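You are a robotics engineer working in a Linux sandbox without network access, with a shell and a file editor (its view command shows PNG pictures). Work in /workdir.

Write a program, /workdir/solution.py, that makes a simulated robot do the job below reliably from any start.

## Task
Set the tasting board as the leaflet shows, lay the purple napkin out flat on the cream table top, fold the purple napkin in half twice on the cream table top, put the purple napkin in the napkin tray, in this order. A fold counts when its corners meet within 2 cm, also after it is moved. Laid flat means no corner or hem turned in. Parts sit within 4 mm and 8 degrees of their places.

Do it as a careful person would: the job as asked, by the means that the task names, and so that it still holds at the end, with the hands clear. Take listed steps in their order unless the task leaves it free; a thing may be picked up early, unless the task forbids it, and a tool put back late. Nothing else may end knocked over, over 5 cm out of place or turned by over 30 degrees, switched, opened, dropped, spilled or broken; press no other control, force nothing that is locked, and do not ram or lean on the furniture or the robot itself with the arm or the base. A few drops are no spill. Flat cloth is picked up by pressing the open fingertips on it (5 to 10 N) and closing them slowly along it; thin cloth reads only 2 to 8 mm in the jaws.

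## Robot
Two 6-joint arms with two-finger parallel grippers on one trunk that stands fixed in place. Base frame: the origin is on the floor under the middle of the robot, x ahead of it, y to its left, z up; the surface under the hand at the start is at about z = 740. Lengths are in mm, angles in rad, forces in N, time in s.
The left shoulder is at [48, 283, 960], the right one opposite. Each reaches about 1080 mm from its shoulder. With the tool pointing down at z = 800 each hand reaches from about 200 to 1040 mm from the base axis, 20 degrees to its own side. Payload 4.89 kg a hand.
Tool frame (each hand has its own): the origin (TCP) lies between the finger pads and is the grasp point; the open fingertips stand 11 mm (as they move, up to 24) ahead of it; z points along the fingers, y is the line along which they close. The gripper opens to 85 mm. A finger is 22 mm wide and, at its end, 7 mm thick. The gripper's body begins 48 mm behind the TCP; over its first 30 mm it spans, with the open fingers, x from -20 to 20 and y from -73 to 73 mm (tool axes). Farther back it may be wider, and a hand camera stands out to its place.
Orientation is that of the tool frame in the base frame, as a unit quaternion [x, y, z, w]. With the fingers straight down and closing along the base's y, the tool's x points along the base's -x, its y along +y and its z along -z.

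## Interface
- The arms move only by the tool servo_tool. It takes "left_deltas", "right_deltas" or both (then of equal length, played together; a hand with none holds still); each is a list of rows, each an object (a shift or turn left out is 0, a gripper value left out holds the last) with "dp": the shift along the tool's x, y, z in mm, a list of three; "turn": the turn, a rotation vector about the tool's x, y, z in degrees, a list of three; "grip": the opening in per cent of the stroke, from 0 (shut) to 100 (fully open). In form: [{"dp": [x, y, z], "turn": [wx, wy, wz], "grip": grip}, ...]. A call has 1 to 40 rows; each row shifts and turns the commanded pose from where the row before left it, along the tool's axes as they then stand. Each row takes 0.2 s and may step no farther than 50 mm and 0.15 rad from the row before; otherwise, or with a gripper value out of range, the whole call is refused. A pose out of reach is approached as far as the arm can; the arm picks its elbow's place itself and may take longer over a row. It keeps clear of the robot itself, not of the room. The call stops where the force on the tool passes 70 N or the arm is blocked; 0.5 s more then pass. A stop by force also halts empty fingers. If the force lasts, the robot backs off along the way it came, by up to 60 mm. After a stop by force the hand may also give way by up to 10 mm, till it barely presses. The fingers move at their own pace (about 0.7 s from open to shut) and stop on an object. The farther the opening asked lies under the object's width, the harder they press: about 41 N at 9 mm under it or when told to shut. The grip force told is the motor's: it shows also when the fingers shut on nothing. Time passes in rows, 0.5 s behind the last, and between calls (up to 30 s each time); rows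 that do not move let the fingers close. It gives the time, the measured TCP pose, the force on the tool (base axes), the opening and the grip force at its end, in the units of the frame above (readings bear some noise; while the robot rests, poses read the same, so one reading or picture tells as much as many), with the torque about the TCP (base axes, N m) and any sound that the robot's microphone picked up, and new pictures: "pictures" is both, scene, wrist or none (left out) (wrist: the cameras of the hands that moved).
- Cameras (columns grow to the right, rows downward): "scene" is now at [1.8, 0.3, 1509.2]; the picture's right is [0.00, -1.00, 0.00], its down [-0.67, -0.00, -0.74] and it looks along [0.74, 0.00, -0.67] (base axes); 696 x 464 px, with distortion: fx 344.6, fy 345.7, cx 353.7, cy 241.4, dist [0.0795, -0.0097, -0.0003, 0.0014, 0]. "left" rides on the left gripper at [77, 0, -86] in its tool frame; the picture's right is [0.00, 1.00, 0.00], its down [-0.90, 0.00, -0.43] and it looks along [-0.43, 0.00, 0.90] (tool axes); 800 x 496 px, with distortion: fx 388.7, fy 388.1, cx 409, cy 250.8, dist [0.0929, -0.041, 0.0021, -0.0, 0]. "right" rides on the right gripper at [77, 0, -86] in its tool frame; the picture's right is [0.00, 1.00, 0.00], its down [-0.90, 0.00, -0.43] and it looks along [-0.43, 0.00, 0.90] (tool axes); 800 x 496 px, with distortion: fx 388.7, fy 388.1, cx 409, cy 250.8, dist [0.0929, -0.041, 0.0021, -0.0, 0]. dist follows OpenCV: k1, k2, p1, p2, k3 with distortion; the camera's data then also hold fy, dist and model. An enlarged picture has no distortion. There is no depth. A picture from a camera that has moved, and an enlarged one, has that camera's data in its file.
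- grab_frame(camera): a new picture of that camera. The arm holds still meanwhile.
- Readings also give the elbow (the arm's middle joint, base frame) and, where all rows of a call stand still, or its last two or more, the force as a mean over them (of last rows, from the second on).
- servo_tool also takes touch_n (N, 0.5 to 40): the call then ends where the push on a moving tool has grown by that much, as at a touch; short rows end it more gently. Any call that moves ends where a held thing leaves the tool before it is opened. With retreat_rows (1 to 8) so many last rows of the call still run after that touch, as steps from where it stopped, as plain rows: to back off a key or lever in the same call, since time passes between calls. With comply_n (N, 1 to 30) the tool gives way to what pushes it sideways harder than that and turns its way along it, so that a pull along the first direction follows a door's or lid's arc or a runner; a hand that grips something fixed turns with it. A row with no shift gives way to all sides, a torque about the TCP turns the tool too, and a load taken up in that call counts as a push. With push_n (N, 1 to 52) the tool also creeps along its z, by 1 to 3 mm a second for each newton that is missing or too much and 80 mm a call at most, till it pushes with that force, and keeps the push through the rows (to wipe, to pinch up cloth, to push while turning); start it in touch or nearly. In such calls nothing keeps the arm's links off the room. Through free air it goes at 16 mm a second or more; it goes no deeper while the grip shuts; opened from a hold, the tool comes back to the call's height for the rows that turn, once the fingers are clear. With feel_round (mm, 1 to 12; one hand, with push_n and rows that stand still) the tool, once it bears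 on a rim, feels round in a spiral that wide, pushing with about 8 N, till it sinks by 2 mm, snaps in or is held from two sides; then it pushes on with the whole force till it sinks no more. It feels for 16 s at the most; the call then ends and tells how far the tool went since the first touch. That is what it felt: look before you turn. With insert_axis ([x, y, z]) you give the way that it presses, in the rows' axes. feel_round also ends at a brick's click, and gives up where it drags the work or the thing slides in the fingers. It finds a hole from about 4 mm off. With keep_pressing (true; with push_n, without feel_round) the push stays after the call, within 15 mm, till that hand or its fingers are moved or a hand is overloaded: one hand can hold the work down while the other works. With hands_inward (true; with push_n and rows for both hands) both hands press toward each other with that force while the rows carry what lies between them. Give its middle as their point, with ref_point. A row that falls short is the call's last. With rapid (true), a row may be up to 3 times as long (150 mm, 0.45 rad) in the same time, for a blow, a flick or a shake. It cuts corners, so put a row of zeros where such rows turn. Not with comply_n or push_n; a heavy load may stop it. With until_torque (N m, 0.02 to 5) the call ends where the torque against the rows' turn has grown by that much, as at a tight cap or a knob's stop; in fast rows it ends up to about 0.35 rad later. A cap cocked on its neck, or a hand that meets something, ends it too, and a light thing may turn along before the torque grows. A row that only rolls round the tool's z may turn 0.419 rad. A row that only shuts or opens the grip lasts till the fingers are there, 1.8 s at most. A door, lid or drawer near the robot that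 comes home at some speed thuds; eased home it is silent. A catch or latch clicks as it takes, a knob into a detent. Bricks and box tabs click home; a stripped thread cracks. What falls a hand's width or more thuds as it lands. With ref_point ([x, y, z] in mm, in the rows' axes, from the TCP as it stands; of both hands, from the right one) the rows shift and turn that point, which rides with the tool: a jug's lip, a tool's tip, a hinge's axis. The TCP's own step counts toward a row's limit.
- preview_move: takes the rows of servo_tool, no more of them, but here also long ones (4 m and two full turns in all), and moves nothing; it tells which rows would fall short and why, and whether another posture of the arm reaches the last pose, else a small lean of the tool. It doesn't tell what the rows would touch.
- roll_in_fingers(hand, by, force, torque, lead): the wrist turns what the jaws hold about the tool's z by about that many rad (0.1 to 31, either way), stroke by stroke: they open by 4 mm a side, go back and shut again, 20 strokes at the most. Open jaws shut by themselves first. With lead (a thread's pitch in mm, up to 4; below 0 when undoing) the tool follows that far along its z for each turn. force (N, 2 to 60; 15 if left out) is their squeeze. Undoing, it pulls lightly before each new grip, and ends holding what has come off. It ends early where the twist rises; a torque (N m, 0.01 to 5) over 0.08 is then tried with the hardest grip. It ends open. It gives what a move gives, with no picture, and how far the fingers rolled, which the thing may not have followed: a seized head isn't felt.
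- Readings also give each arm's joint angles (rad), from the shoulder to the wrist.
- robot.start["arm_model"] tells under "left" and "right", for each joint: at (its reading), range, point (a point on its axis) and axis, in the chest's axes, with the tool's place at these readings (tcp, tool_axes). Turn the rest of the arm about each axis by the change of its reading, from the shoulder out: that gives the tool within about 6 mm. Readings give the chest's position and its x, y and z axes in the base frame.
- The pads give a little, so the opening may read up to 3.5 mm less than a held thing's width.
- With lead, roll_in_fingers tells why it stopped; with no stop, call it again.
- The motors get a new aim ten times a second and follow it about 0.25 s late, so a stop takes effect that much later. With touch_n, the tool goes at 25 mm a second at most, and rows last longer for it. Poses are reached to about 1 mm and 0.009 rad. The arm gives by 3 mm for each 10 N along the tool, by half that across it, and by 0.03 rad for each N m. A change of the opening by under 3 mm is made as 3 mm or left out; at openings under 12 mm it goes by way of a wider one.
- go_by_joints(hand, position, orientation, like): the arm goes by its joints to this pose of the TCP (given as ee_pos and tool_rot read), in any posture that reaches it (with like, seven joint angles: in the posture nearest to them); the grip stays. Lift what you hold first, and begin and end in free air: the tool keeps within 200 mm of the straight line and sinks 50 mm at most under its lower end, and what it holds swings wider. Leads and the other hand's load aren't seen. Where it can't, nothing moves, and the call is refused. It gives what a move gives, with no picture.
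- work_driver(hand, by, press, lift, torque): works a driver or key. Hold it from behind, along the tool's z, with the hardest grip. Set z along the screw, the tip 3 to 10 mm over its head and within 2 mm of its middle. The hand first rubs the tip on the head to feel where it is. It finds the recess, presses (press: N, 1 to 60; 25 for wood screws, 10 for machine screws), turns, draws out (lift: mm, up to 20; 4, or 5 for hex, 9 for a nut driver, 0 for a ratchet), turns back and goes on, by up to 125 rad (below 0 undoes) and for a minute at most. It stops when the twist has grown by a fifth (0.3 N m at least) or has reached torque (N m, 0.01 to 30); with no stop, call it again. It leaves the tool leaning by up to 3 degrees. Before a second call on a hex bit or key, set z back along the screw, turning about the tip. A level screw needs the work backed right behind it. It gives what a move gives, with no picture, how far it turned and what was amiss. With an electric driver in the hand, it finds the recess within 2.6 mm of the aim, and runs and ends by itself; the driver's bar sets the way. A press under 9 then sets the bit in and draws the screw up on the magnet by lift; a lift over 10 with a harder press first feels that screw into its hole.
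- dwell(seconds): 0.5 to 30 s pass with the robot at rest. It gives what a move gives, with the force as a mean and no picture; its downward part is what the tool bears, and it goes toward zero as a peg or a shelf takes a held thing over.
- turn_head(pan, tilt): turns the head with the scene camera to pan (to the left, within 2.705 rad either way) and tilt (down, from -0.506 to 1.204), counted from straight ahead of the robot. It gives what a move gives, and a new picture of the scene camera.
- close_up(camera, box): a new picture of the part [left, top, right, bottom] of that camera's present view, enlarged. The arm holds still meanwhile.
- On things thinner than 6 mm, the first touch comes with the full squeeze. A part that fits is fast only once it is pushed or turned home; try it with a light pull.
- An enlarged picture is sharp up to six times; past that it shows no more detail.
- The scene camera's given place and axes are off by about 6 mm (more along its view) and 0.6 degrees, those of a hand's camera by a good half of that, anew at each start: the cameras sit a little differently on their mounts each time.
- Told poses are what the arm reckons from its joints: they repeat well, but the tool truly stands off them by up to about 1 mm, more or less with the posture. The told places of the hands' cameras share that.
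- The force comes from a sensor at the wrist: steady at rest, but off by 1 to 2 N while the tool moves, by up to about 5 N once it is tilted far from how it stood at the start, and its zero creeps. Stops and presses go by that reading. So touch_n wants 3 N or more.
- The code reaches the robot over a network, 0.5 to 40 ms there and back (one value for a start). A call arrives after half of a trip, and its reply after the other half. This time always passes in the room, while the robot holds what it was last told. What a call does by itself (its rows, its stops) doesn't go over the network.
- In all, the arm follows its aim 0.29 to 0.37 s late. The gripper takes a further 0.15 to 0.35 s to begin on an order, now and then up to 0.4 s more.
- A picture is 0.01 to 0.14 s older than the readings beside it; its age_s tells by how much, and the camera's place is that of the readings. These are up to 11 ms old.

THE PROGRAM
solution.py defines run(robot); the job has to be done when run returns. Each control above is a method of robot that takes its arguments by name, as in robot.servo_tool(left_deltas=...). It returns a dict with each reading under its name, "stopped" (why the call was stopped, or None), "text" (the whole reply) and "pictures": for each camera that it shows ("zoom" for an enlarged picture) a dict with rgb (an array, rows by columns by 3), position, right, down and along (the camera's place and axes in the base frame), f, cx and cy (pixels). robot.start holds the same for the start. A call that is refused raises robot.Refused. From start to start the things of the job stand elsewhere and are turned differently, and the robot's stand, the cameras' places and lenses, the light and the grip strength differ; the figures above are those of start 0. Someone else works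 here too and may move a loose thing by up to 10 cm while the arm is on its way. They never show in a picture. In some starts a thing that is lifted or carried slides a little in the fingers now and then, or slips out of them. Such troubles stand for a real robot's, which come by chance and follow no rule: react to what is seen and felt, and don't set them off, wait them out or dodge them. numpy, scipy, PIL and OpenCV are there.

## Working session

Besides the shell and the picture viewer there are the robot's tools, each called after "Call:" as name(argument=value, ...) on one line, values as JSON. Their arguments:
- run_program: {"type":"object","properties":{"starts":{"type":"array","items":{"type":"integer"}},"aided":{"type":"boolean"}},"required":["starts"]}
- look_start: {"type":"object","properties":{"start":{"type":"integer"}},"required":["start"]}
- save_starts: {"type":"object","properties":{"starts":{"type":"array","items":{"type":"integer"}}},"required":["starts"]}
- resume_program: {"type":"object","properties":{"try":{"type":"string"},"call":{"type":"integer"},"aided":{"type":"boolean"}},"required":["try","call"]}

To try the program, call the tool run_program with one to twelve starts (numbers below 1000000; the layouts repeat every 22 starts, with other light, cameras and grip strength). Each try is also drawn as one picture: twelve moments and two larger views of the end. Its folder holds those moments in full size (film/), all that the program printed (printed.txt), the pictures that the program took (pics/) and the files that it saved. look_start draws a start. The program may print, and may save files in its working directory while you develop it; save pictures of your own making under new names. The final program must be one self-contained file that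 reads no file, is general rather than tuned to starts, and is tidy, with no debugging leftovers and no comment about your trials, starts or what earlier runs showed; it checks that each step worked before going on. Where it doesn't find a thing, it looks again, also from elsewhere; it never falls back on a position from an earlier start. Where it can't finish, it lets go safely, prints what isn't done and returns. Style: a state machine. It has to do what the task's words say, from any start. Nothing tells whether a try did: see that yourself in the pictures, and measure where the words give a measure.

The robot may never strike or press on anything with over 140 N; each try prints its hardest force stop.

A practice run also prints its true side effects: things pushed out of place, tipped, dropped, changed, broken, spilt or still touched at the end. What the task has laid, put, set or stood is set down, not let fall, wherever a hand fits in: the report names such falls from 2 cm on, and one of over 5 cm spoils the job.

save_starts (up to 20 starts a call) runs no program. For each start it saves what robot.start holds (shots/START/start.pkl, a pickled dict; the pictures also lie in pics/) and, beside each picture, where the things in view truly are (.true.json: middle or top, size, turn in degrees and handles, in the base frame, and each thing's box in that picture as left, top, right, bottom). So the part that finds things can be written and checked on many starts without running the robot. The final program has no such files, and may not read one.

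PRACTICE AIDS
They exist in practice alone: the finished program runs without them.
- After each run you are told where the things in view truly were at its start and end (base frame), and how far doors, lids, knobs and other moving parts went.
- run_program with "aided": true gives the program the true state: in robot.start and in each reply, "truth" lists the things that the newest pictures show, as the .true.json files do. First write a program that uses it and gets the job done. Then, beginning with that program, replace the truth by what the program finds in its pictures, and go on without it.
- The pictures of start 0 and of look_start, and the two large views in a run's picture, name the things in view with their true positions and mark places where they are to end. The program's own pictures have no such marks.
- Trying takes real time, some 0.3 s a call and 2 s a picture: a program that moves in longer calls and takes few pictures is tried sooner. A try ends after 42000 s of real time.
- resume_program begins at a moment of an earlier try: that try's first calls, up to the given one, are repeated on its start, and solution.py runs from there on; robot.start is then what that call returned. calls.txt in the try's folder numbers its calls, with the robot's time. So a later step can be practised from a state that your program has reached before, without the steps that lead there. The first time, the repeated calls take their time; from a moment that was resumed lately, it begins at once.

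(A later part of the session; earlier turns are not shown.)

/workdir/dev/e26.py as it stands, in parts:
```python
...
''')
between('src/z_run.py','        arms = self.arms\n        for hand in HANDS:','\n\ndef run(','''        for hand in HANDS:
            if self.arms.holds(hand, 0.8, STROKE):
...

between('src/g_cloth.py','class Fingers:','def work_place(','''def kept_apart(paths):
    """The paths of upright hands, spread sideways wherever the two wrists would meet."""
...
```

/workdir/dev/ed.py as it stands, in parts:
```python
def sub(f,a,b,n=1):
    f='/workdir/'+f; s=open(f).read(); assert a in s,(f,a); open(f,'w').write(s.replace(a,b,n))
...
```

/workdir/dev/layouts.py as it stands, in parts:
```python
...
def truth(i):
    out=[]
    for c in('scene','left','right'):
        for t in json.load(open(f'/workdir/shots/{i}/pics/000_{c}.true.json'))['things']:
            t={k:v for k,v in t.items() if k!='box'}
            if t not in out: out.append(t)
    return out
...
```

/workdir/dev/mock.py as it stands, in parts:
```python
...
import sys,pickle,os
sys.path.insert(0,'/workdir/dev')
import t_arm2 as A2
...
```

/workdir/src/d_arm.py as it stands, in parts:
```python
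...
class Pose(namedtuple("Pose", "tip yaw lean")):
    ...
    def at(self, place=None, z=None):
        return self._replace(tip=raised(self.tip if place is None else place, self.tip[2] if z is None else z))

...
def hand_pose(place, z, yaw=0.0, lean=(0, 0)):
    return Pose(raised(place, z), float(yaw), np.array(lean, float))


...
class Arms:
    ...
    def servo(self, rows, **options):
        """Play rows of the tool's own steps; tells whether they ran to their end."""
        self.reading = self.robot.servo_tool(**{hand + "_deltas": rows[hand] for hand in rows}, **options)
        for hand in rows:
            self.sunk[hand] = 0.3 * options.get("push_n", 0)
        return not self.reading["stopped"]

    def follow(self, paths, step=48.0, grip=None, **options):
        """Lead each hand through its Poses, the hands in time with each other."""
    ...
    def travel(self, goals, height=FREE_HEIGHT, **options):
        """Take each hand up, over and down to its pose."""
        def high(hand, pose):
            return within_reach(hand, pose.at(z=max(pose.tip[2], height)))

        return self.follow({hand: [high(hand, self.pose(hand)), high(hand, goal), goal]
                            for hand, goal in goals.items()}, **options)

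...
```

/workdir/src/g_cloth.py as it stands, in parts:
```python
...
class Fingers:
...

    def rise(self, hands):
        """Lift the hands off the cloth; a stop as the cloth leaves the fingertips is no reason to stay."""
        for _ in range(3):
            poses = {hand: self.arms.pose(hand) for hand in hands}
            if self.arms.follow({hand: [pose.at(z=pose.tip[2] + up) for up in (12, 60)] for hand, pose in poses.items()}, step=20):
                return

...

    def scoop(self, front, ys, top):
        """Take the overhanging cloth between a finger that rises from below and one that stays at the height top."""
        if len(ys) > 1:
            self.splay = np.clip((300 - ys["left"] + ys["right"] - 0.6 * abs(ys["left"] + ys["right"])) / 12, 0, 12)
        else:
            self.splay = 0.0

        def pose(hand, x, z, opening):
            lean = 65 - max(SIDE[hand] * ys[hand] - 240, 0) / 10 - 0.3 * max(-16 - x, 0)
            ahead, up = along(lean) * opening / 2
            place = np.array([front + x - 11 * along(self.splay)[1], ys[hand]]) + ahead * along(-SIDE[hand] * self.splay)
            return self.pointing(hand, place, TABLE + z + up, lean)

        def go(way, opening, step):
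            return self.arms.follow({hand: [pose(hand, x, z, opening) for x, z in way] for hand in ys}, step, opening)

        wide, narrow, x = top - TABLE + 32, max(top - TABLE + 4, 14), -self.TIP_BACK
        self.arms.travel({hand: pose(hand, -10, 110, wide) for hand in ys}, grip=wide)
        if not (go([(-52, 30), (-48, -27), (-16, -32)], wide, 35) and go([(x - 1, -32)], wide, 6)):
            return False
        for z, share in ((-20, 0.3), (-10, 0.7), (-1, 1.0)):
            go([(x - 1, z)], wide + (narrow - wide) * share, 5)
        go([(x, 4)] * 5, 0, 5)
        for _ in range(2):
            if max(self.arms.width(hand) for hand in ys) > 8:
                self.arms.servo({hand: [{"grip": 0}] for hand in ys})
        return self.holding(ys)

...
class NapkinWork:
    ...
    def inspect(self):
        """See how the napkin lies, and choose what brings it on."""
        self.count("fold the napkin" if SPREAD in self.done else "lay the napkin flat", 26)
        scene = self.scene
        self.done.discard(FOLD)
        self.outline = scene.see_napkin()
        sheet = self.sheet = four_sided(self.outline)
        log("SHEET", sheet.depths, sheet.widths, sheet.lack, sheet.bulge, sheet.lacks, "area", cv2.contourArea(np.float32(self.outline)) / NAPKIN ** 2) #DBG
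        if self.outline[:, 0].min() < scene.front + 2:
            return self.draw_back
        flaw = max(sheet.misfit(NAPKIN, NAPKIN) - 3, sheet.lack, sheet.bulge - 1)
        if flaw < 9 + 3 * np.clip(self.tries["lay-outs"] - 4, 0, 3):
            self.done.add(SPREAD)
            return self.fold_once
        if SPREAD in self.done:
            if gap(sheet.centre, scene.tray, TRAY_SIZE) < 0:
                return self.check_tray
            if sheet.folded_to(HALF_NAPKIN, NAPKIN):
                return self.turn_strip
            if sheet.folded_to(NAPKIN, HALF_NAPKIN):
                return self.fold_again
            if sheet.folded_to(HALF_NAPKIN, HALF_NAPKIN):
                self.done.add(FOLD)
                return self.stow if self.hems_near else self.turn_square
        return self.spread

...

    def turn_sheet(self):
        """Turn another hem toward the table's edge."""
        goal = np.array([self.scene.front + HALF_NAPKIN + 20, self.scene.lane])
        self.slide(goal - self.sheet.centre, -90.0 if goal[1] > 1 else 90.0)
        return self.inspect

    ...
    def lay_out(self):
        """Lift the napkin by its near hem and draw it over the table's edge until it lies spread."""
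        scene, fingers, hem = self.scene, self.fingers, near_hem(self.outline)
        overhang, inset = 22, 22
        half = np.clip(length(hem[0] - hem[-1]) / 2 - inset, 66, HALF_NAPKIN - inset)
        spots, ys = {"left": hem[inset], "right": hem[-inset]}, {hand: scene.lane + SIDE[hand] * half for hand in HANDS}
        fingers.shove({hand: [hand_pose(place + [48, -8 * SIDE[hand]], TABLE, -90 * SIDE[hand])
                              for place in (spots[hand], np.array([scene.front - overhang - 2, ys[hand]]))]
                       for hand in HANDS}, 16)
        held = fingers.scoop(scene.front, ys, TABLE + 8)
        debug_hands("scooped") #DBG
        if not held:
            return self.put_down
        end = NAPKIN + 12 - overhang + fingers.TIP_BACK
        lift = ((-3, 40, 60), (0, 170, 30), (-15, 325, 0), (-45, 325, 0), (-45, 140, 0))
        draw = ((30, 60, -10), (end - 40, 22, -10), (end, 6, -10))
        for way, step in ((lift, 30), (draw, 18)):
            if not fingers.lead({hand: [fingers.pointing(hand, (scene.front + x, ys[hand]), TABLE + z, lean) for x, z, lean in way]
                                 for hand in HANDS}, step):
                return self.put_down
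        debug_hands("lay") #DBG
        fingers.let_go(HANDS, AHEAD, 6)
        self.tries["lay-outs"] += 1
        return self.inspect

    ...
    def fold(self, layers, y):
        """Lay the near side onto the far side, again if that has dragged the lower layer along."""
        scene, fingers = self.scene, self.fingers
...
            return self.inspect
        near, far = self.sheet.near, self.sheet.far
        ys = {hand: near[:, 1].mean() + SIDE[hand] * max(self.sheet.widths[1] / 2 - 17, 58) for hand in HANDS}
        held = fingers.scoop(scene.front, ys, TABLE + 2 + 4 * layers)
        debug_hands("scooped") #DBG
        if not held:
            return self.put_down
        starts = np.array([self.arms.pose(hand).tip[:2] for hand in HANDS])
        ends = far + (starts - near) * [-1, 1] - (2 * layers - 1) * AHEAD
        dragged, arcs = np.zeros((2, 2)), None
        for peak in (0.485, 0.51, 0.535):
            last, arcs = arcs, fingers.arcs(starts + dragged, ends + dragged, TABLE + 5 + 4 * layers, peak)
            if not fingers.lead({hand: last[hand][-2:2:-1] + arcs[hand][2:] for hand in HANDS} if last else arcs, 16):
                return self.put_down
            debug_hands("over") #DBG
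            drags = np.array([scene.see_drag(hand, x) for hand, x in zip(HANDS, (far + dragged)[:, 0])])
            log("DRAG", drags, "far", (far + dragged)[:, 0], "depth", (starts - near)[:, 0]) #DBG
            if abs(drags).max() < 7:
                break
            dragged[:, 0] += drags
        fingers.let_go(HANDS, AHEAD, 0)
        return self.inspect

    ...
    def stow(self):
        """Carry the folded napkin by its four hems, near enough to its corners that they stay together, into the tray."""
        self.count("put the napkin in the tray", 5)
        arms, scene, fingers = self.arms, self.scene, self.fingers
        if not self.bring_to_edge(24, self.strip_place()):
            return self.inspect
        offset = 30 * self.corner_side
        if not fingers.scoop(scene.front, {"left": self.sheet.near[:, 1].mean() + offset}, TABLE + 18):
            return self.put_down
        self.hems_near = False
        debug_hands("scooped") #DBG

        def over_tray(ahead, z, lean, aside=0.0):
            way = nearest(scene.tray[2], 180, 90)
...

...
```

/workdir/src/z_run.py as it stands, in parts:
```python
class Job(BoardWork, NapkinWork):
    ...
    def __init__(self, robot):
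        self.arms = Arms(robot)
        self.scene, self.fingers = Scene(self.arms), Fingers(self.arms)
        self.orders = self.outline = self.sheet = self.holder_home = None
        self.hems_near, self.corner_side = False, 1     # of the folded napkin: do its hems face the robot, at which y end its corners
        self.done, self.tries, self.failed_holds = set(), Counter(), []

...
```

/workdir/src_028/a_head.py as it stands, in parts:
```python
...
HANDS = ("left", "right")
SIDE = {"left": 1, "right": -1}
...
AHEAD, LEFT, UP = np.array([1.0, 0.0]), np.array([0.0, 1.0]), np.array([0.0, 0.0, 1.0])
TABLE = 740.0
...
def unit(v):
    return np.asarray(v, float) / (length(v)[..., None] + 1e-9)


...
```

```bash
cd /workdir; cp -r src src_029; cat > /tmp/e.py <<'EOF'
import sys; sys.path.insert(0,'/workdir/dev')
from ed import *
G='src/g_cloth.py'
sub(G,'''    def rise(self, hands):''','''    def press(self, paths):
        """Skim just over the cloth with shut fingers, and press it flat where the paths end."""
        self.arms.travel({hand: path[0].at(z=TABLE + 25) for hand, path in paths.items()}, grip=0)
        self.arms.follow({hand: [pose.at(z=TABLE + 4) for pose in path[:1] + path] for hand, path in paths.items()}, step=7)
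        self.arms.servo({hand: [{}] * 5 for hand in paths}, push_n=self.PUSH)
        self.arms.sunk = dict.fromkeys(HANDS, 0.0)
        self.rise(paths)

    def rise(self, hands):''')
sub(G,'''    def scoop(self, front, ys, top):
        """Take the overhanging cloth between a finger that rises from below and one that stays at the height top."""''',
'''    def scoop(self, front, ys, layers):
        """Take the overhanging cloth between a finger that rises from below and one that passes well over it."""''')
sub(G,'wide, narrow, x = top - TABLE + 32, max(top - TABLE + 4, 14), -self.TIP_BACK','wide, narrow, x = 50, max(6 * layers - 2, 14), -self.TIP_BACK')
sub(G,'fingers.scoop(scene.front, ys, TABLE + 8)','fingers.scoop(scene.front, ys, 1)')
sub(G,'fingers.scoop(scene.front, ys, TABLE + 2 + 4 * layers)','fingers.scoop(scene.front, ys, layers)')
sub(G,'+ offset}, TABLE + 18)','+ offset}, 4)')
sub(G,'offset = 30 * self.corner_side','offset = 22 * self.corner_side')
sub(G,'- (2 * layers - 1) * AHEAD','- (6 * layers - 5) * AHEAD')
sub(G,'''            if abs(drags).max() < 7:
                break
            dragged[:, 0] += drags
''','''            if drags.min() > -4 and drags.max() < 7:
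                break
            dragged[:, 0] += drags
            if last is None:
                ends[:, 0] += np.minimum(drags, 0)      # what the scoop has drawn back has gone into the fingers
''')
sub(G,'''        if flaw < 9 + 3''','''        if flaw < 16 and not self.tips_pressed:
            return self.press_tips
        if flaw < 9 + 3''')
sub(G,'"lay the napkin flat", 26)','"lay the napkin flat", 45)')
sub(G,'''    def turn_sheet(self):''','''    def press_tips(self):
        """Brush out the tips of the corners, which keep their curl from the heap, and press them flat."""
        sheet = self.sheet
        for corners in (sheet.far, sheet.near):
            self.fingers.press({hand: [hand_pose(corner + inset * unit(sheet.centre - corner), TABLE, -90 * SIDE[hand])
                                       for inset in (42, 8)] for hand, corner in zip(HANDS, corners)})
        self.tips_pressed = True
        return self.inspect

    def turn_sheet(self):''')
sub(G,'''        overhang, inset = 22, 22
''','''        overhang, inset, self.tips_pressed = 22, 22, False
''')
sub('src/z_run.py','''        self.done, self.tries''','''        self.tips_pressed = False
        self.done, self.tries''')
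EOF
python3 /tmp/e.py; cat > dev/x0.py <<'EOF'
EOF
dev/build.sh dev/x0.py; cd dev; python3 mock.py 3 60 ik 2>&1 | tail -5; python3 - <<'EOF'
import layouts,numpy as np
for i in range(20):
    t=[t for t in layouts.truth(i) if 'corners' in t][0]; c=np.array(t.get('own_corners',t['corners'])); print(i,(c[:,:2]-c[0,:2]).round().astype(int).tolist()[1:],t.get('lies_open'))
EOF
```

```text
2222 solution.py
60 straighten_hem {'wrist': 127, 'elbow': 332, 'limit': -5, 'cost': 186, 'joint': ('right', 3)}
60 lay_out {'wrist': 226, 'elbow': 215, 'limit': 14, 'cost': 0, 'joint': ('left', 4)}
60 turn_sheet {'wrist': 159, 'elbow': 341, 'limit': 43, 'cost': 0, 'joint': ('right', 3)}
60 draw_back {'wrist': 132, 'elbow': 267, 'limit': 49, 'cost': 0, 'joint': ('left', 3)}
60 press_tips {'wrist': 231, 'elbow': 362, 'limit': 25, 'cost': 0, 'joint': ('right', 3)}
0 [[-77, -51], [-212, -48], [-147, 83]] 0.25
1 [[-40, -82], [-184, -121], [-126, 51]] 0.31
2 [[-26, -82], [-126, -187], [-171, 27]] 0.35
3 [[-38, -102], [-170, -139], [-185, 100]] 0.4
4 [[-68, -62], [-181, -83], [-154, 94]] 0.31
5 [[-40, -82], [-185, -121], [-126, 51]] 0.31
6 [[-40, -83], [-184, -122], [-126, 50]] 0.31
7 [[-63, -61], [-237, -65], [-93, 61]] 0.3
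8 [[-40, -82], [-184, -121], [-126, 51]] 0.31
9 [[-38, -88], [-167, -96], [-120, 104]] 0.33
10 [[-48, -78], [-195, -121], [-80, 52]] 0.31
11 [[-40, -82], [-184, -121], [-126, 51]] 0.31
12 [[-40, -83], [-184, -122], [-126, 50]] 0.31
13 [[-40, -83], [-184, -122], [-126, 50]] 0.31
14 [[-24, -86], [-236, -75], [-63, 52]] 0.31
15 [[-26, -89], [-124, -147], [-162, 35]] 0.3
16 [[-40, -82], [-184, -121], [-126, 51]] 0.31
17 [[-8, -92], [-153, -104], [-118, 84]] 0.35
18 [[-40, -82], [-185, -121], [-126, 51]] 0.31
19 [[-76, -45], [-178, -34], [-130, 110]] 0.23
```

```bash
cd /workdir; ls; ls src dev; wc -l src/* solution.py; cat dev/build.sh
```

```text
__pycache__
dev
pics
runs
shots
solution.py
src
src_024
src_026
src_027
src_028
src_029
start0
dev:
base0.py
base1.py
build.sh
cl1.py
cl2.py
cl3.py
cl4.py
cl5.py
cl6.py
cl7.py
cl8.py
cl9.py
colstat.py
dbg.py
e26.py
ed.py
final.py
fold1.py
fold2.py
geo.py
layouts.py
mock.py
mounts.pkl
naps.py
room.py
runs.py
sheet.py
sub.py
t1.py
t_arm.py
t_arm2.py
t_cal.py
t_chk.py
t_close.py
t_cloth.py
t_far.py
t_find.py
t_fing.py
t_fing2.py
t_heap.py
t_hem.py
t_mask.py
t_mount.py
t_plan.py
t_raise.py
t_room.py
t_slot.py
t_slot2.py
t_stray.py
t_survey.py
t_tray.py
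tips.py
trials.py
trials2.py
x0.py
x1.py
x2.py
x3.py
x4.py
x5.py
x6.py
x7.py
x8.py
xc.py

src:
a_head.py
b_see.py
c_find.py
c_look.py
d_arm.py
e_plan.py
f_job.py
g_cloth.py
z_run.py
   112 src/a_head.py
   184 src/b_see.py
   262 src/c_find.py
   140 src/c_look.py
   189 src/d_arm.py
   128 src/e_plan.py
   640 src/f_job.py
   471 src/g_cloth.py
    41 src/z_run.py
  2222 solution.py
  4389 total
#!/bin/bash
# build.sh [experiment files...] ; no argument: the final program
cd /workdir
if [ $# -eq 0 ]; then cat src/*.py | grep -v '#DBG' > solution.py; else cat src/*.py dev/dbg.py "$@" > solution.py; fi
python3 -m py_compile solution.py && wc -l solution.py
```

```bash
cd /workdir; cat src/g_cloth*
```

```text
# ------------------------------------------------------------------ handling cloth

def kept_apart(paths):
    """The paths of upright hands, spread sideways wherever the two wrists would meet."""
    if len(paths) < 2:
        return paths
    ahead, aside, _ = np.array([left.tip - right.tip for left, right in zip(paths["left"], paths["right"])]).T
    lacks = np.maximum(np.sqrt(118 ** 2 - np.clip(abs(ahead) - 100, 0, 118) ** 2) - aside, 0)
    return {hand: [pose.at(pose.tip[:2] + SIDE[hand] * lack / 2 * LEFT) for pose, lack in zip(paths[hand], lacks)]
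            for hand in HANDS}


class Fingers:
    """What the hands do with cloth. Where both hands are named, they work together.

    Cloth is moved over the table under the fingertips, and picked up where it overhangs the table's edge.
    """

    PUSH = 9.0                            # N
    TIP_BACK = 3.0                        # the fingertips shut this far in front of the table's edge
    ARC = ((0.05, 0.2), (0.25, 0.8), (0.47, 1.0), (0.62, 0.84), (0.74, 0.62), (0.88, 0.3), (0.97, 0.1), (1.0, 0.0))

    def __init__(self, arms):
        self.arms = arms
        self.splay = 0.0                  # turns hands that point ahead toward each other, which keeps the elbows apart

    def shove(self, paths, opening):
        """Press the fingertips on the cloth at the first pose of each path and slide it through the others."""
        arms, paths = self.arms, kept_apart(paths)
        hovers = {hand: path[0].at(z=path[0].tip[2] + 10 - TIP_AHEAD + fingers_ahead(opening)) for hand, path in paths.items()}
        arms.travel({hand: pose.at(z=pose.tip[2] + 30) for hand, pose in hovers.items()}, grip=opening)
        arms.follow({hand: [pose] for hand, pose in hovers.items()}, step=12)
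        arms.servo({hand: [{}] * 4 for hand in paths}, push_n=self.PUSH)
        arms.sunk = dict.fromkeys(HANDS, 0.0)
        arms.follow({hand: [pose.at(z=arms.pose(hand).tip[2]) for pose in path[1:] + path[-1:]]
                     for hand, path in paths.items()}, step=12, push_n=self.PUSH)
        self.rise(paths)

    def press(self, paths):
        """Skim just over the cloth with shut fingers, and press it flat where the paths end."""
        self.arms.travel({hand: path[0].at(z=TABLE + 25) for hand, path in paths.items()}, grip=0)
        self.arms.follow({hand: [pose.at(z=TABLE + 4) for pose in path[:1] + path] for hand, path in paths.items()}, step=7)
        self.arms.servo({hand: [{}] * 5 for hand in paths}, push_n=self.PUSH)
        self.arms.sunk = dict.fromkeys(HANDS, 0.0)
        self.rise(paths)

    def rise(self, hands):
        """Lift the hands off the cloth; a stop as the cloth leaves the fingertips is no reason to stay."""
        for _ in range(3):
            poses = {hand: self.arms.pose(hand) for hand in hands}
            if self.arms.follow({hand: [pose.at(z=pose.tip[2] + up) for up in (12, 60)] for hand, pose in poses.items()}, step=20):
                return

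    def pointing(self, hand, place, z, lean):
        """A hand whose fingers lean ahead by so much and close across a hem that runs sideways."""
        turn = -SIDE[hand] * self.splay * np.clip(lean / 50, 0, 1)
        return hand_pose(place, z, turn - 90 * SIDE[hand], lean * along(turn))

    def scoop(self, front, ys, layers):
        """Take the overhanging cloth between a finger that rises from below and one that passes well over it."""
        if len(ys) > 1:
            self.splay = np.clip((300 - ys["left"] + ys["right"] - 0.6 * abs(ys["left"] + ys["right"])) / 12, 0, 12)
        else:
            self.splay = 0.0

        def pose(hand, x, z, opening):
            lean = 65 - max(SIDE[hand] * ys[hand] - 240, 0) / 10 - 0.3 * max(-16 - x, 0)
            ahead, up = along(lean) * opening / 2
            place = np.array([front + x - 11 * along(self.splay)[1], ys[hand]]) + ahead * along(-SIDE[hand] * self.splay)
            return self.pointing(hand, place, TABLE + z + up, lean)

        def go(way, opening, step):
            return self.arms.follow({hand: [pose(hand, x, z, opening) for x, z in way] for hand in ys}, step, opening)

        wide, narrow, x = 50, max(6 * layers - 2, 14), -self.TIP_BACK
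        self.arms.travel({hand: pose(hand, -10, 110, wide) for hand in ys}, grip=wide)
        if not (go([(-52, 30), (-48, -27), (-16, -32)], wide, 35) and go([(x - 1, -32)], wide, 6)):
            return False
        for z, share in ((-20, 0.3), (-10, 0.7), (-1, 1.0)):
            go([(x - 1, z)], wide + (narrow - wide) * share, 5)
        go([(x, 4)] * 5, 0, 5)
        for _ in range(2):
            if max(self.arms.width(hand) for hand in ys) > 8:
                self.arms.servo({hand: [{"grip": 0}] for hand in ys})
        return self.holding(ys)

    def holding(self, hands):
        return all(0.8 < self.arms.width(hand) < 18 for hand in hands)

    def lead(self, paths, step):
        """Move the held cloth; tells whether every hand still has it."""
        paths = {hand: [within_reach(hand, pose) for pose in path] for hand, path in paths.items()}
        return self.arms.follow(paths, step) and self.holding(paths)

    def arcs(self, starts, ends, z, peak):
        """The ways of the two hands that fold cloth over; they rise by the share peak of their length."""
        return {hand: [self.pointing(hand, start + (end - start) * share, z + (end - start)[0] * peak * height,
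                                     65 - 80 * min(share / 0.74, 1)) for share, height in self.ARC]
                for hand, start, end in zip(HANDS, starts, ends)}

    def let_go(self, hands, way, sweep):
        """Open the fingers and draw them off the cloth's edge, which they brush out along the way."""
        poses = {hand: self.arms.pose(hand) for hand in hands}

        def drawn(steps):
            return {hand: [within_reach(hand, pose.at(pose.tip[:2] + way * ahead, pose.tip[2] + up)) for ahead, up in steps]
                    for hand, pose in poses.items()}

        self.arms.follow(drawn([(8, 2)] * 4), grip=max(22, *(self.arms.width(hand) + 12 for hand in hands)))
        self.arms.follow(drawn([(8 + sweep, 3), (22 + sweep, 30), (22 + sweep, 75)]), step=10)


def work_place(front, lane):
    """The part of the table over which the napkin is spread, turned and folded."""
    return Block(np.array([front + 160, lane, 0]), (320, 290), 22, TABLE)


def room_beside(place, pose, size):
    return gap(placed(traced(rectangle(size), 10), pose), place.pose, place.size).min() - place.radius


def plan_room(scene):
    """The y of the napkin's work place, and the shift that takes the empty sign holder out of it."""
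    front, options = scene.table[0] - TABLE_SIZE[0] / 2, []
    shifts = sorted((np.array([x, y, 0.0]) for x, y in product(range(0, 61, 20), range(0, -241, -10))), key=length)
    outline = raised(placed(traced(rectangle(HOLDER_SIZE), 15), scene.holder), TABLE)
    others = scene.blocks("holder", "napkin")
    shifts = [shift for shift in shifts if not shift.any() or (
        min(clearance(outline + shift * share, others) for share in (0.5, 1)) > 8
        and gap(outline + shift, scene.table, TABLE_SIZE).max() < -10
        and overreach("right", hand_pose(scene.holder + shift, TABLE + 45)) < -15)]
    for lane in range(-170, 171, 5):
        place = work_place(front, lane)
        room = min(room_beside(place, scene.tray, TRAY_SIZE), room_beside(place, scene.board, BOARD_SIZE) - 40)
        shift = min(shifts, key=lambda shift: length(shift) + 50 * max(8 - room_beside(place, scene.holder + shift, HOLDER_SIZE), 0))
        room = min(room, room_beside(place, scene.holder + shift, HOLDER_SIZE))
        options.append((0.2 * abs(lane) + 0.3 * length(shift) + 40 * shift.any() + 50 * max(4 - room, 0) - min(room, 25), lane, shift))
    return min(options, key=lambda option: option[0])[1:]


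class NapkinWork:
    """The states that spread, fold and stow the napkin. Each returns the next state."""

    def make_room(self):
        self.count("make room for the napkin", 6)
        scene = self.scene
        scene.lane, shift = plan_room(scene)
        log("LANE", scene.lane, shift) #DBG
        if shift.any() and room_beside(work_place(scene.table[0] - TABLE_SIZE[0] / 2, scene.lane), scene.holder, HOLDER_SIZE) < 2:
            if self.holder_home is None:
                self.holder_home = scene.holder
            self.move_holder(scene.holder + shift)
            return self.make_room
        self.arms.park("right")
        scene.see_front()
        return self.inspect

    def move_holder(self, goal):
        """Slide the empty sign holder by its rails, and see where it has come to."""
        arms, scene = self.arms, self.scene
        arms.park("left")
        arms.travel({"right": within_reach("right", hand_pose(scene.holder[:2], TABLE + 160))}, grip=STROKE)
        if scene.see_holder("right"):
            start = scene.holder
            grip = self.best_grip(start[:2], HOLDER_FLOOR + 2, [nearest(start[2], -90), nearest(start[2], 90)], 36, "holder")
            arms.travel({"right": grip.at(z=grip.tip[2] + 20)}, grip=36)
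            if arms.move("right", grip, touch_n=6):
                arms.grip("right", 0)
            if arms.holds("right", 11, 21):
                turn = wrap(goal[2] - start[2], 180)
                self.lead([within_reach("right", hand_pose(goal[:2], grip.tip[2], grip.yaw + turn, turned(grip.lean, turn)))], 12)
                scene.holder = goal
            self.let_go(36, 25)
            arms.travel({"right": within_reach("right", hand_pose(scene.holder[:2], TABLE + 160))}, grip=STROKE)
            if scene.see_holder("right"):
                return
        scene.survey()

    def inspect(self):
        """See how the napkin lies, and choose what brings it on."""
        self.count("fold the napkin" if SPREAD in self.done else "lay the napkin flat", 45)
        scene = self.scene
        self.done.discard(FOLD)
        self.outline = scene.see_napkin()
        sheet = self.sheet = four_sided(self.outline)
        log("SHEET", sheet.depths, sheet.widths, sheet.lack, sheet.bulge, sheet.lacks, "area", cv2.contourArea(np.float32(self.outline)) / NAPKIN ** 2) #DBG
        if self.outline[:, 0].min() < scene.front + 2:
            return self.draw_back
        flaw = max(sheet.misfit(NAPKIN, NAPKIN) - 3, sheet.lack, sheet.bulge - 1)
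        if flaw < 16 and not self.tips_pressed:
            return self.press_tips
        if flaw < 9 + 3 * np.clip(self.tries["lay-outs"] - 4, 0, 3):
            self.done.add(SPREAD)
            return self.fold_once
        if SPREAD in self.done:
            if gap(sheet.centre, scene.tray, TRAY_SIZE) < 0:
                return self.check_tray
            if sheet.folded_to(HALF_NAPKIN, NAPKIN):
                return self.turn_strip
            if sheet.folded_to(NAPKIN, HALF_NAPKIN):
                return self.fold_again
            if sheet.folded_to(HALF_NAPKIN, HALF_NAPKIN):
                self.done.add(FOLD)
                return self.stow if self.hems_near else self.turn_square
        return self.spread

    def put_down(self):
        """A hand has missed or lost the cloth: lay what is still held on the table and look again."""
        arms, scene, fingers = self.arms, self.scene, self.fingers
        tips = {hand: arms.pose(hand).tip for hand in HANDS}
        low = [hand for hand in HANDS if tips[hand][2] < TABLE + 20]
        holders = [hand for hand in HANDS if fingers.holding([hand])]
        if low:
            fingers.let_go(low, AHEAD if tips[low[0]][0] > scene.front + 20 else -AHEAD, 12)
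        elif holders:
            arms.park(*(hand for hand in HANDS if hand not in holders))
            aside = scene.lane - np.mean([tips[hand][1] for hand in holders])
            fingers.lead({hand: [fingers.pointing(hand, (scene.front + x, tips[hand][1] + aside), z, 0)
                                 for x, z in ((150, max(tips[hand][2], TABLE + 150)), (300, TABLE + 10))]
                          for hand in holders}, 18)
            fingers.let_go(holders, AHEAD, 6)
        return self.inspect

    # -- moving the napkin over the table

    def slide(self, shift, turn=0.0):
        """Move the napkin as a whole: turn it about its middle and shift it."""
        sheet, quarter_turn = self.sheet, abs(turn) > 45
        depth, width = (sheet.depths.mean(), sheet.widths.mean())[::-1 if quarter_turn else 1]
        if width > 220:
            lead = 55 * np.sign(shift[0]) * (depth > 220 and not quarter_turn)
            holds = {hand: (lead * AHEAD + turned(SIDE[hand] * 95 * LEFT, -turn / 2), -90 * SIDE[hand] - turn / 2) for hand in HANDS}
        elif depth > 220:
            stagger = np.array([105 if sheet.centre[1] + shift[1] > 1 else -105, 25])
            holds = {hand: (turned(SIDE[hand] * stagger + 10 * AHEAD, -turn), -turn) for hand in HANDS}
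        else:
            holds = {"left": (np.zeros(2), -turn / 2)}
        paths = {hand: [] for hand in holds}
        for share, (hand, (offset, yaw)) in product(np.linspace(0, 1, int(abs(turn) / 10) + 2), holds.items()):
            place = sheet.centre + shift * share ** (3 if quarter_turn else 1) + turned(offset, turn * share)
            paths[hand].append(hand_pose((max(place[0], self.scene.front + 18), place[1]), TABLE, yaw + turn * share))
        self.fingers.shove(paths, 70 if min(depth, width) > 220 or len(holds) == 1 else 60)

    def draw_back(self):
        """Draw cloth that hangs over the edge back onto the table."""
        if max(self.sheet.lack, self.sheet.bulge) < 25:
            self.slide(35 * AHEAD)
        else:
            middle = self.outline.mean(0)
            pose = hand_pose((max(middle[0], self.scene.front + 45), middle[1]), TABLE, -90)
            self.fingers.shove({"left": [pose, pose.at(pose.tip[:2] + 45 * AHEAD)]}, 50)
        return self.inspect

    def bring_to_edge(self, overhang, y):
        """Slide the napkin until its near side overhangs the table's edge at y; tells whether it got there unspoilt."""
        scene, depths, width = self.scene, self.sheet.depths, self.sheet.widths.mean()
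        for _ in range(5):
            sheet = self.sheet
            turn = 90 - heading(sheet.near[0] - sheet.near[1])
            shift = np.array([scene.front - overhang, y]) - sheet.centre - turned(sheet.near.mean(0) - sheet.centre, turn)
            log("EDGE", shift, turn) #DBG
            if abs(sheet.near[:, 0] - scene.front + overhang).max() < 4 and abs(shift[1]) < 15:
                return True
            self.slide(shift + 2 * unit(shift), turn)
            seen = four_sided(scene.see_napkin())
            if abs(seen.widths[0] - width) > 20 or abs(seen.depths - depths).max() > 45:
                return False
            near = seen.far + unit(seen.near - seen.far) * depths[:, None]
            self.sheet = seen._replace(corners=np.array([seen.far[0], *near, seen.far[1]]))
        return False

    # -- spreading

    def spread(self):
        """A near hem that lies straight can be lifted. One that stays short has a side turned in.

        A tip that stays turned in has to lie at the far side, so that the table's edge combs it out.
        """
        hem, tugs, sheet = near_hem(self.outline), self.tries["tugs"], self.sheet
        chord = hem[0] - hem[-1]
        log("HEM", hem[0], hem[-1], len(hem)) #DBG
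        if self.tries["lay-outs"] > 1 and tugs < 2 and sheet.misfit(NAPKIN, NAPKIN) < 12 and sheet.lacks[1:3].max() > 9:
            self.tries["tugs"] += 1
            return self.turn_sheet
        if chord[1] > NAPKIN - 14 - 25 * max(tugs - 1, 0) and abs(chord[0]) < 50:
            self.tries["tugs"] = 0
            return self.lay_out
        self.tries["tugs"] += 1
        if tugs == 1 and self.tries["lay-outs"] and cv2.contourArea(np.float32(self.outline)) > 0.6 * NAPKIN ** 2:
            return self.turn_sheet
        return self.straighten_hem

    def press_tips(self):
        """Brush out the tips of the corners, which keep their curl from the heap, and press them flat."""
        sheet = self.sheet
        for corners in (sheet.far, sheet.near):
            self.fingers.press({hand: [hand_pose(corner + inset * unit(sheet.centre - corner), TABLE, -90 * SIDE[hand])
                                       for inset in (42, 8)] for hand, corner in zip(HANDS, corners)})
        self.tips_pressed = True
        return self.inspect

    def turn_sheet(self):
        """Turn another hem toward the table's edge."""
        goal = np.array([self.scene.front + HALF_NAPKIN + 20, self.scene.lane])
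        self.slide(goal - self.sheet.centre, -90.0 if goal[1] > 1 else 90.0)
        return self.inspect

    def straighten_hem(self):
        """Draw the two near corners apart and toward the table's edge."""
        scene, hem = self.scene, near_hem(self.outline)
        left, right = (tip + 13 * inward(self.outline, tip) for tip in hem[[0, -1]])
        middle, spacing, turn = (left + right) / 2, length(left - right), wrap(heading(left - right) - 90)
        paths = {hand: [] for hand in HANDS}
        for share, hand in product(np.linspace(0, 1, 7), HANDS):
            early, late = min(2 * share, 1), share ** 2
            centre = middle + (np.array([scene.front + 36, scene.lane]) - middle) * [late, early]
            place = centre + turned(LEFT, turn * (1 - late)) * SIDE[hand] * (spacing + (NAPKIN - 10 - spacing) * early) / 2
            place[0] = max(place[0], scene.front + (20 if share else 0))
            paths[hand].append(hand_pose(place, TABLE, np.clip(turn * (1 - late), -60, 60) - 90 * SIDE[hand]))
        self.fingers.shove(paths, 16)
        return self.inspect

    def lay_out(self):
        """Lift the napkin by its near hem and draw it over the table's edge until it lies spread."""
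        scene, fingers, hem = self.scene, self.fingers, near_hem(self.outline)
        overhang, inset, self.tips_pressed = 22, 22, False
        half = np.clip(length(hem[0] - hem[-1]) / 2 - inset, 66, HALF_NAPKIN - inset)
        spots, ys = {"left": hem[inset], "right": hem[-inset]}, {hand: scene.lane + SIDE[hand] * half for hand in HANDS}
        fingers.shove({hand: [hand_pose(place + [48, -8 * SIDE[hand]], TABLE, -90 * SIDE[hand])
                              for place in (spots[hand], np.array([scene.front - overhang - 2, ys[hand]]))]
                       for hand in HANDS}, 16)
        held = fingers.scoop(scene.front, ys, 1)
        debug_hands("scooped") #DBG
        if not held:
            return self.put_down
        end = NAPKIN + 12 - overhang + fingers.TIP_BACK
        lift = ((-3, 40, 60), (0, 170, 30), (-15, 325, 0), (-45, 325, 0), (-45, 140, 0))
        draw = ((30, 60, -10), (end - 40, 22, -10), (end, 6, -10))
        for way, step in ((lift, 30), (draw, 18)):
            if not fingers.lead({hand: [fingers.pointing(hand, (scene.front + x, ys[hand]), TABLE + z, lean) for x, z, lean in way]
                                 for hand in HANDS}, step):
                return self.put_down
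        debug_hands("lay") #DBG
        fingers.let_go(HANDS, AHEAD, 6)
        self.tries["lay-outs"] += 1
        return self.inspect

    # -- folding

    def fold(self, layers, y):
        """Lay the near side onto the far side, again if that has dragged the lower layer along."""
        scene, fingers = self.scene, self.fingers
        if not self.bring_to_edge(10 + 5 * layers, y):
            return self.inspect
        near, far = self.sheet.near, self.sheet.far
        ys = {hand: near[:, 1].mean() + SIDE[hand] * max(self.sheet.widths[1] / 2 - 17, 58) for hand in HANDS}
        held = fingers.scoop(scene.front, ys, layers)
        debug_hands("scooped") #DBG
        if not held:
            return self.put_down
        starts = np.array([self.arms.pose(hand).tip[:2] for hand in HANDS])
        ends = far + (starts - near) * [-1, 1] - (6 * layers - 5) * AHEAD
        dragged, arcs = np.zeros((2, 2)), None
        for peak in (0.485, 0.51, 0.535):
            last, arcs = arcs, fingers.arcs(starts + dragged, ends + dragged, TABLE + 5 + 4 * layers, peak)
            if not fingers.lead({hand: last[hand][-2:2:-1] + arcs[hand][2:] for hand in HANDS} if last else arcs, 16):
                return self.put_down
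            debug_hands("over") #DBG
            drags = np.array([scene.see_drag(hand, x) for hand, x in zip(HANDS, (far + dragged)[:, 0])])
            log("DRAG", drags, "far", (far + dragged)[:, 0], "depth", (starts - near)[:, 0]) #DBG
            if drags.min() > -4 and drags.max() < 7:
                break
            dragged[:, 0] += drags
            if last is None:
                ends[:, 0] += np.minimum(drags, 0)      # what the scoop has drawn back has gone into the fingers
        fingers.let_go(HANDS, AHEAD, 0)
        return self.inspect

    def fold_once(self):
        return self.fold(1, self.scene.lane)

    def strip_place(self):
        """The y at which the strip is folded: aside from the robot's middle, so that the arms have room."""
        lane = self.scene.lane
        return np.clip(100 if lane > 0 else -100, lane - 70, lane + 70)

    def turn_strip(self):
        """Turn the once folded napkin so that a short side faces the table's edge."""
        sheet, goal = self.sheet, np.array([self.scene.front + HALF_NAPKIN + 18, self.strip_place()])
        self.corner_side = -1 if goal[1] > 0 else 1
        self.slide(goal - sheet.centre, 90 + 90 * self.corner_side - heading(sheet.near[0] - sheet.near[1]))
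        return self.inspect

    def fold_again(self):
        self.hems_near = False
        return self.fold(2, self.strip_place())

    # -- into the tray

    def turn_square(self):
        """Turn the folded napkin round. Held by the side opposite its last crease, its layers cannot shift."""
        self.slide(np.array([self.scene.front + HALF_NAPKIN, self.strip_place()]) - self.sheet.centre, 180.0)
        self.hems_near, self.corner_side = True, -self.corner_side
        return self.inspect

    def stow(self):
        """Carry the folded napkin by its four hems, near enough to its corners that they stay together, into the tray."""
        self.count("put the napkin in the tray", 5)
        arms, scene, fingers = self.arms, self.scene, self.fingers
        if not self.bring_to_edge(24, self.strip_place()):
            return self.inspect
        offset = 22 * self.corner_side
        if not fingers.scoop(scene.front, {"left": self.sheet.near[:, 1].mean() + offset}, 4):
            return self.put_down
        self.hems_near = False
        debug_hands("scooped") #DBG

        def over_tray(ahead, z, lean, aside=0.0):
            way = nearest(scene.tray[2], 180, 90)
            return hand_pose(scene.tray[:2] + turned((ahead, aside - offset), way), TRAY_FLOOR + z, way - 270, -lean * along(way))

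        start = arms.pose("left").tip[:2]
        lift = [fingers.pointing("left", start + x * AHEAD, TABLE + z, lean) for x, z, lean in ((25, 50, 55), (90, 160, 20), (100, 200, 10))]
        if not fingers.lead({"left": lift}, 18):
            return self.put_down
        for ahead, aside in ((0, 0), (60, 90), (60, -90)):
            if not fingers.lead({"left": [over_tray(ahead, 230, 10, aside)]}, 18):
                return self.put_down
            if scene.see_tray("left"):
                break
        else:
            self.put_down()
            scene.survey()
            return self.inspect
        log("TRAY", scene.tray) #DBG
        way = ((-112, 175, 10), (-100, 132, 12), (-45, 88, 20), (5, 48, 27), (33, 22, 30), (42, 9, 30))
        if not fingers.lead({"left": [over_tray(*step) for step in way]}, 14):
            return self.put_down
        debug_hands("in tray") #DBG
        fingers.let_go(["left"], along(nearest(scene.tray[2], 180, 90)), 8)
        return self.check_tray

    def check_tray(self):
        """See that the napkin lies folded within the tray's rim."""
        self.count("lay the napkin within the tray", 6)
        scene = self.scene
        outline = scene.see_napkin(scene.tray[:2], TRAY_FLOOR + 5)
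        sheet = four_sided(outline)
        scene.see_tray("left")
        log("STOWED", sheet.depths, sheet.widths, sheet.lack, sheet.bulge, local(sheet.centre, scene.tray), gap(outline, scene.tray, TRAY_SIZE).max()) #DBG
        if gap(sheet.centre, scene.tray, TRAY_SIZE) > 0:
            return self.inspect
        if gap(outline, scene.tray, TRAY_SIZE).max() > -2:
            pose = hand_pose(sheet.centre, TRAY_FLOOR + 3, nearest(scene.tray[2], 0, 90))
            self.fingers.shove({"left": [within_reach("left", pose), within_reach("left", pose.at(scene.tray[:2]))]}, 60)
            return self.check_tray
        self.done.add(STOW)
        if sheet.misfit(HALF_NAPKIN, HALF_NAPKIN) < 18 and sheet.lack < 25:
            self.done.add(FOLD)
        else:
            self.done.discard(FOLD)
        return self.tidy_up

    def tidy_up(self):
        if self.holder_home is not None and length(self.scene.holder[:2] - self.holder_home[:2]) > 15:
            self.count("put the sign holder back", 4)
            self.move_holder(self.holder_home)
            return self.tidy_up
        return None
```

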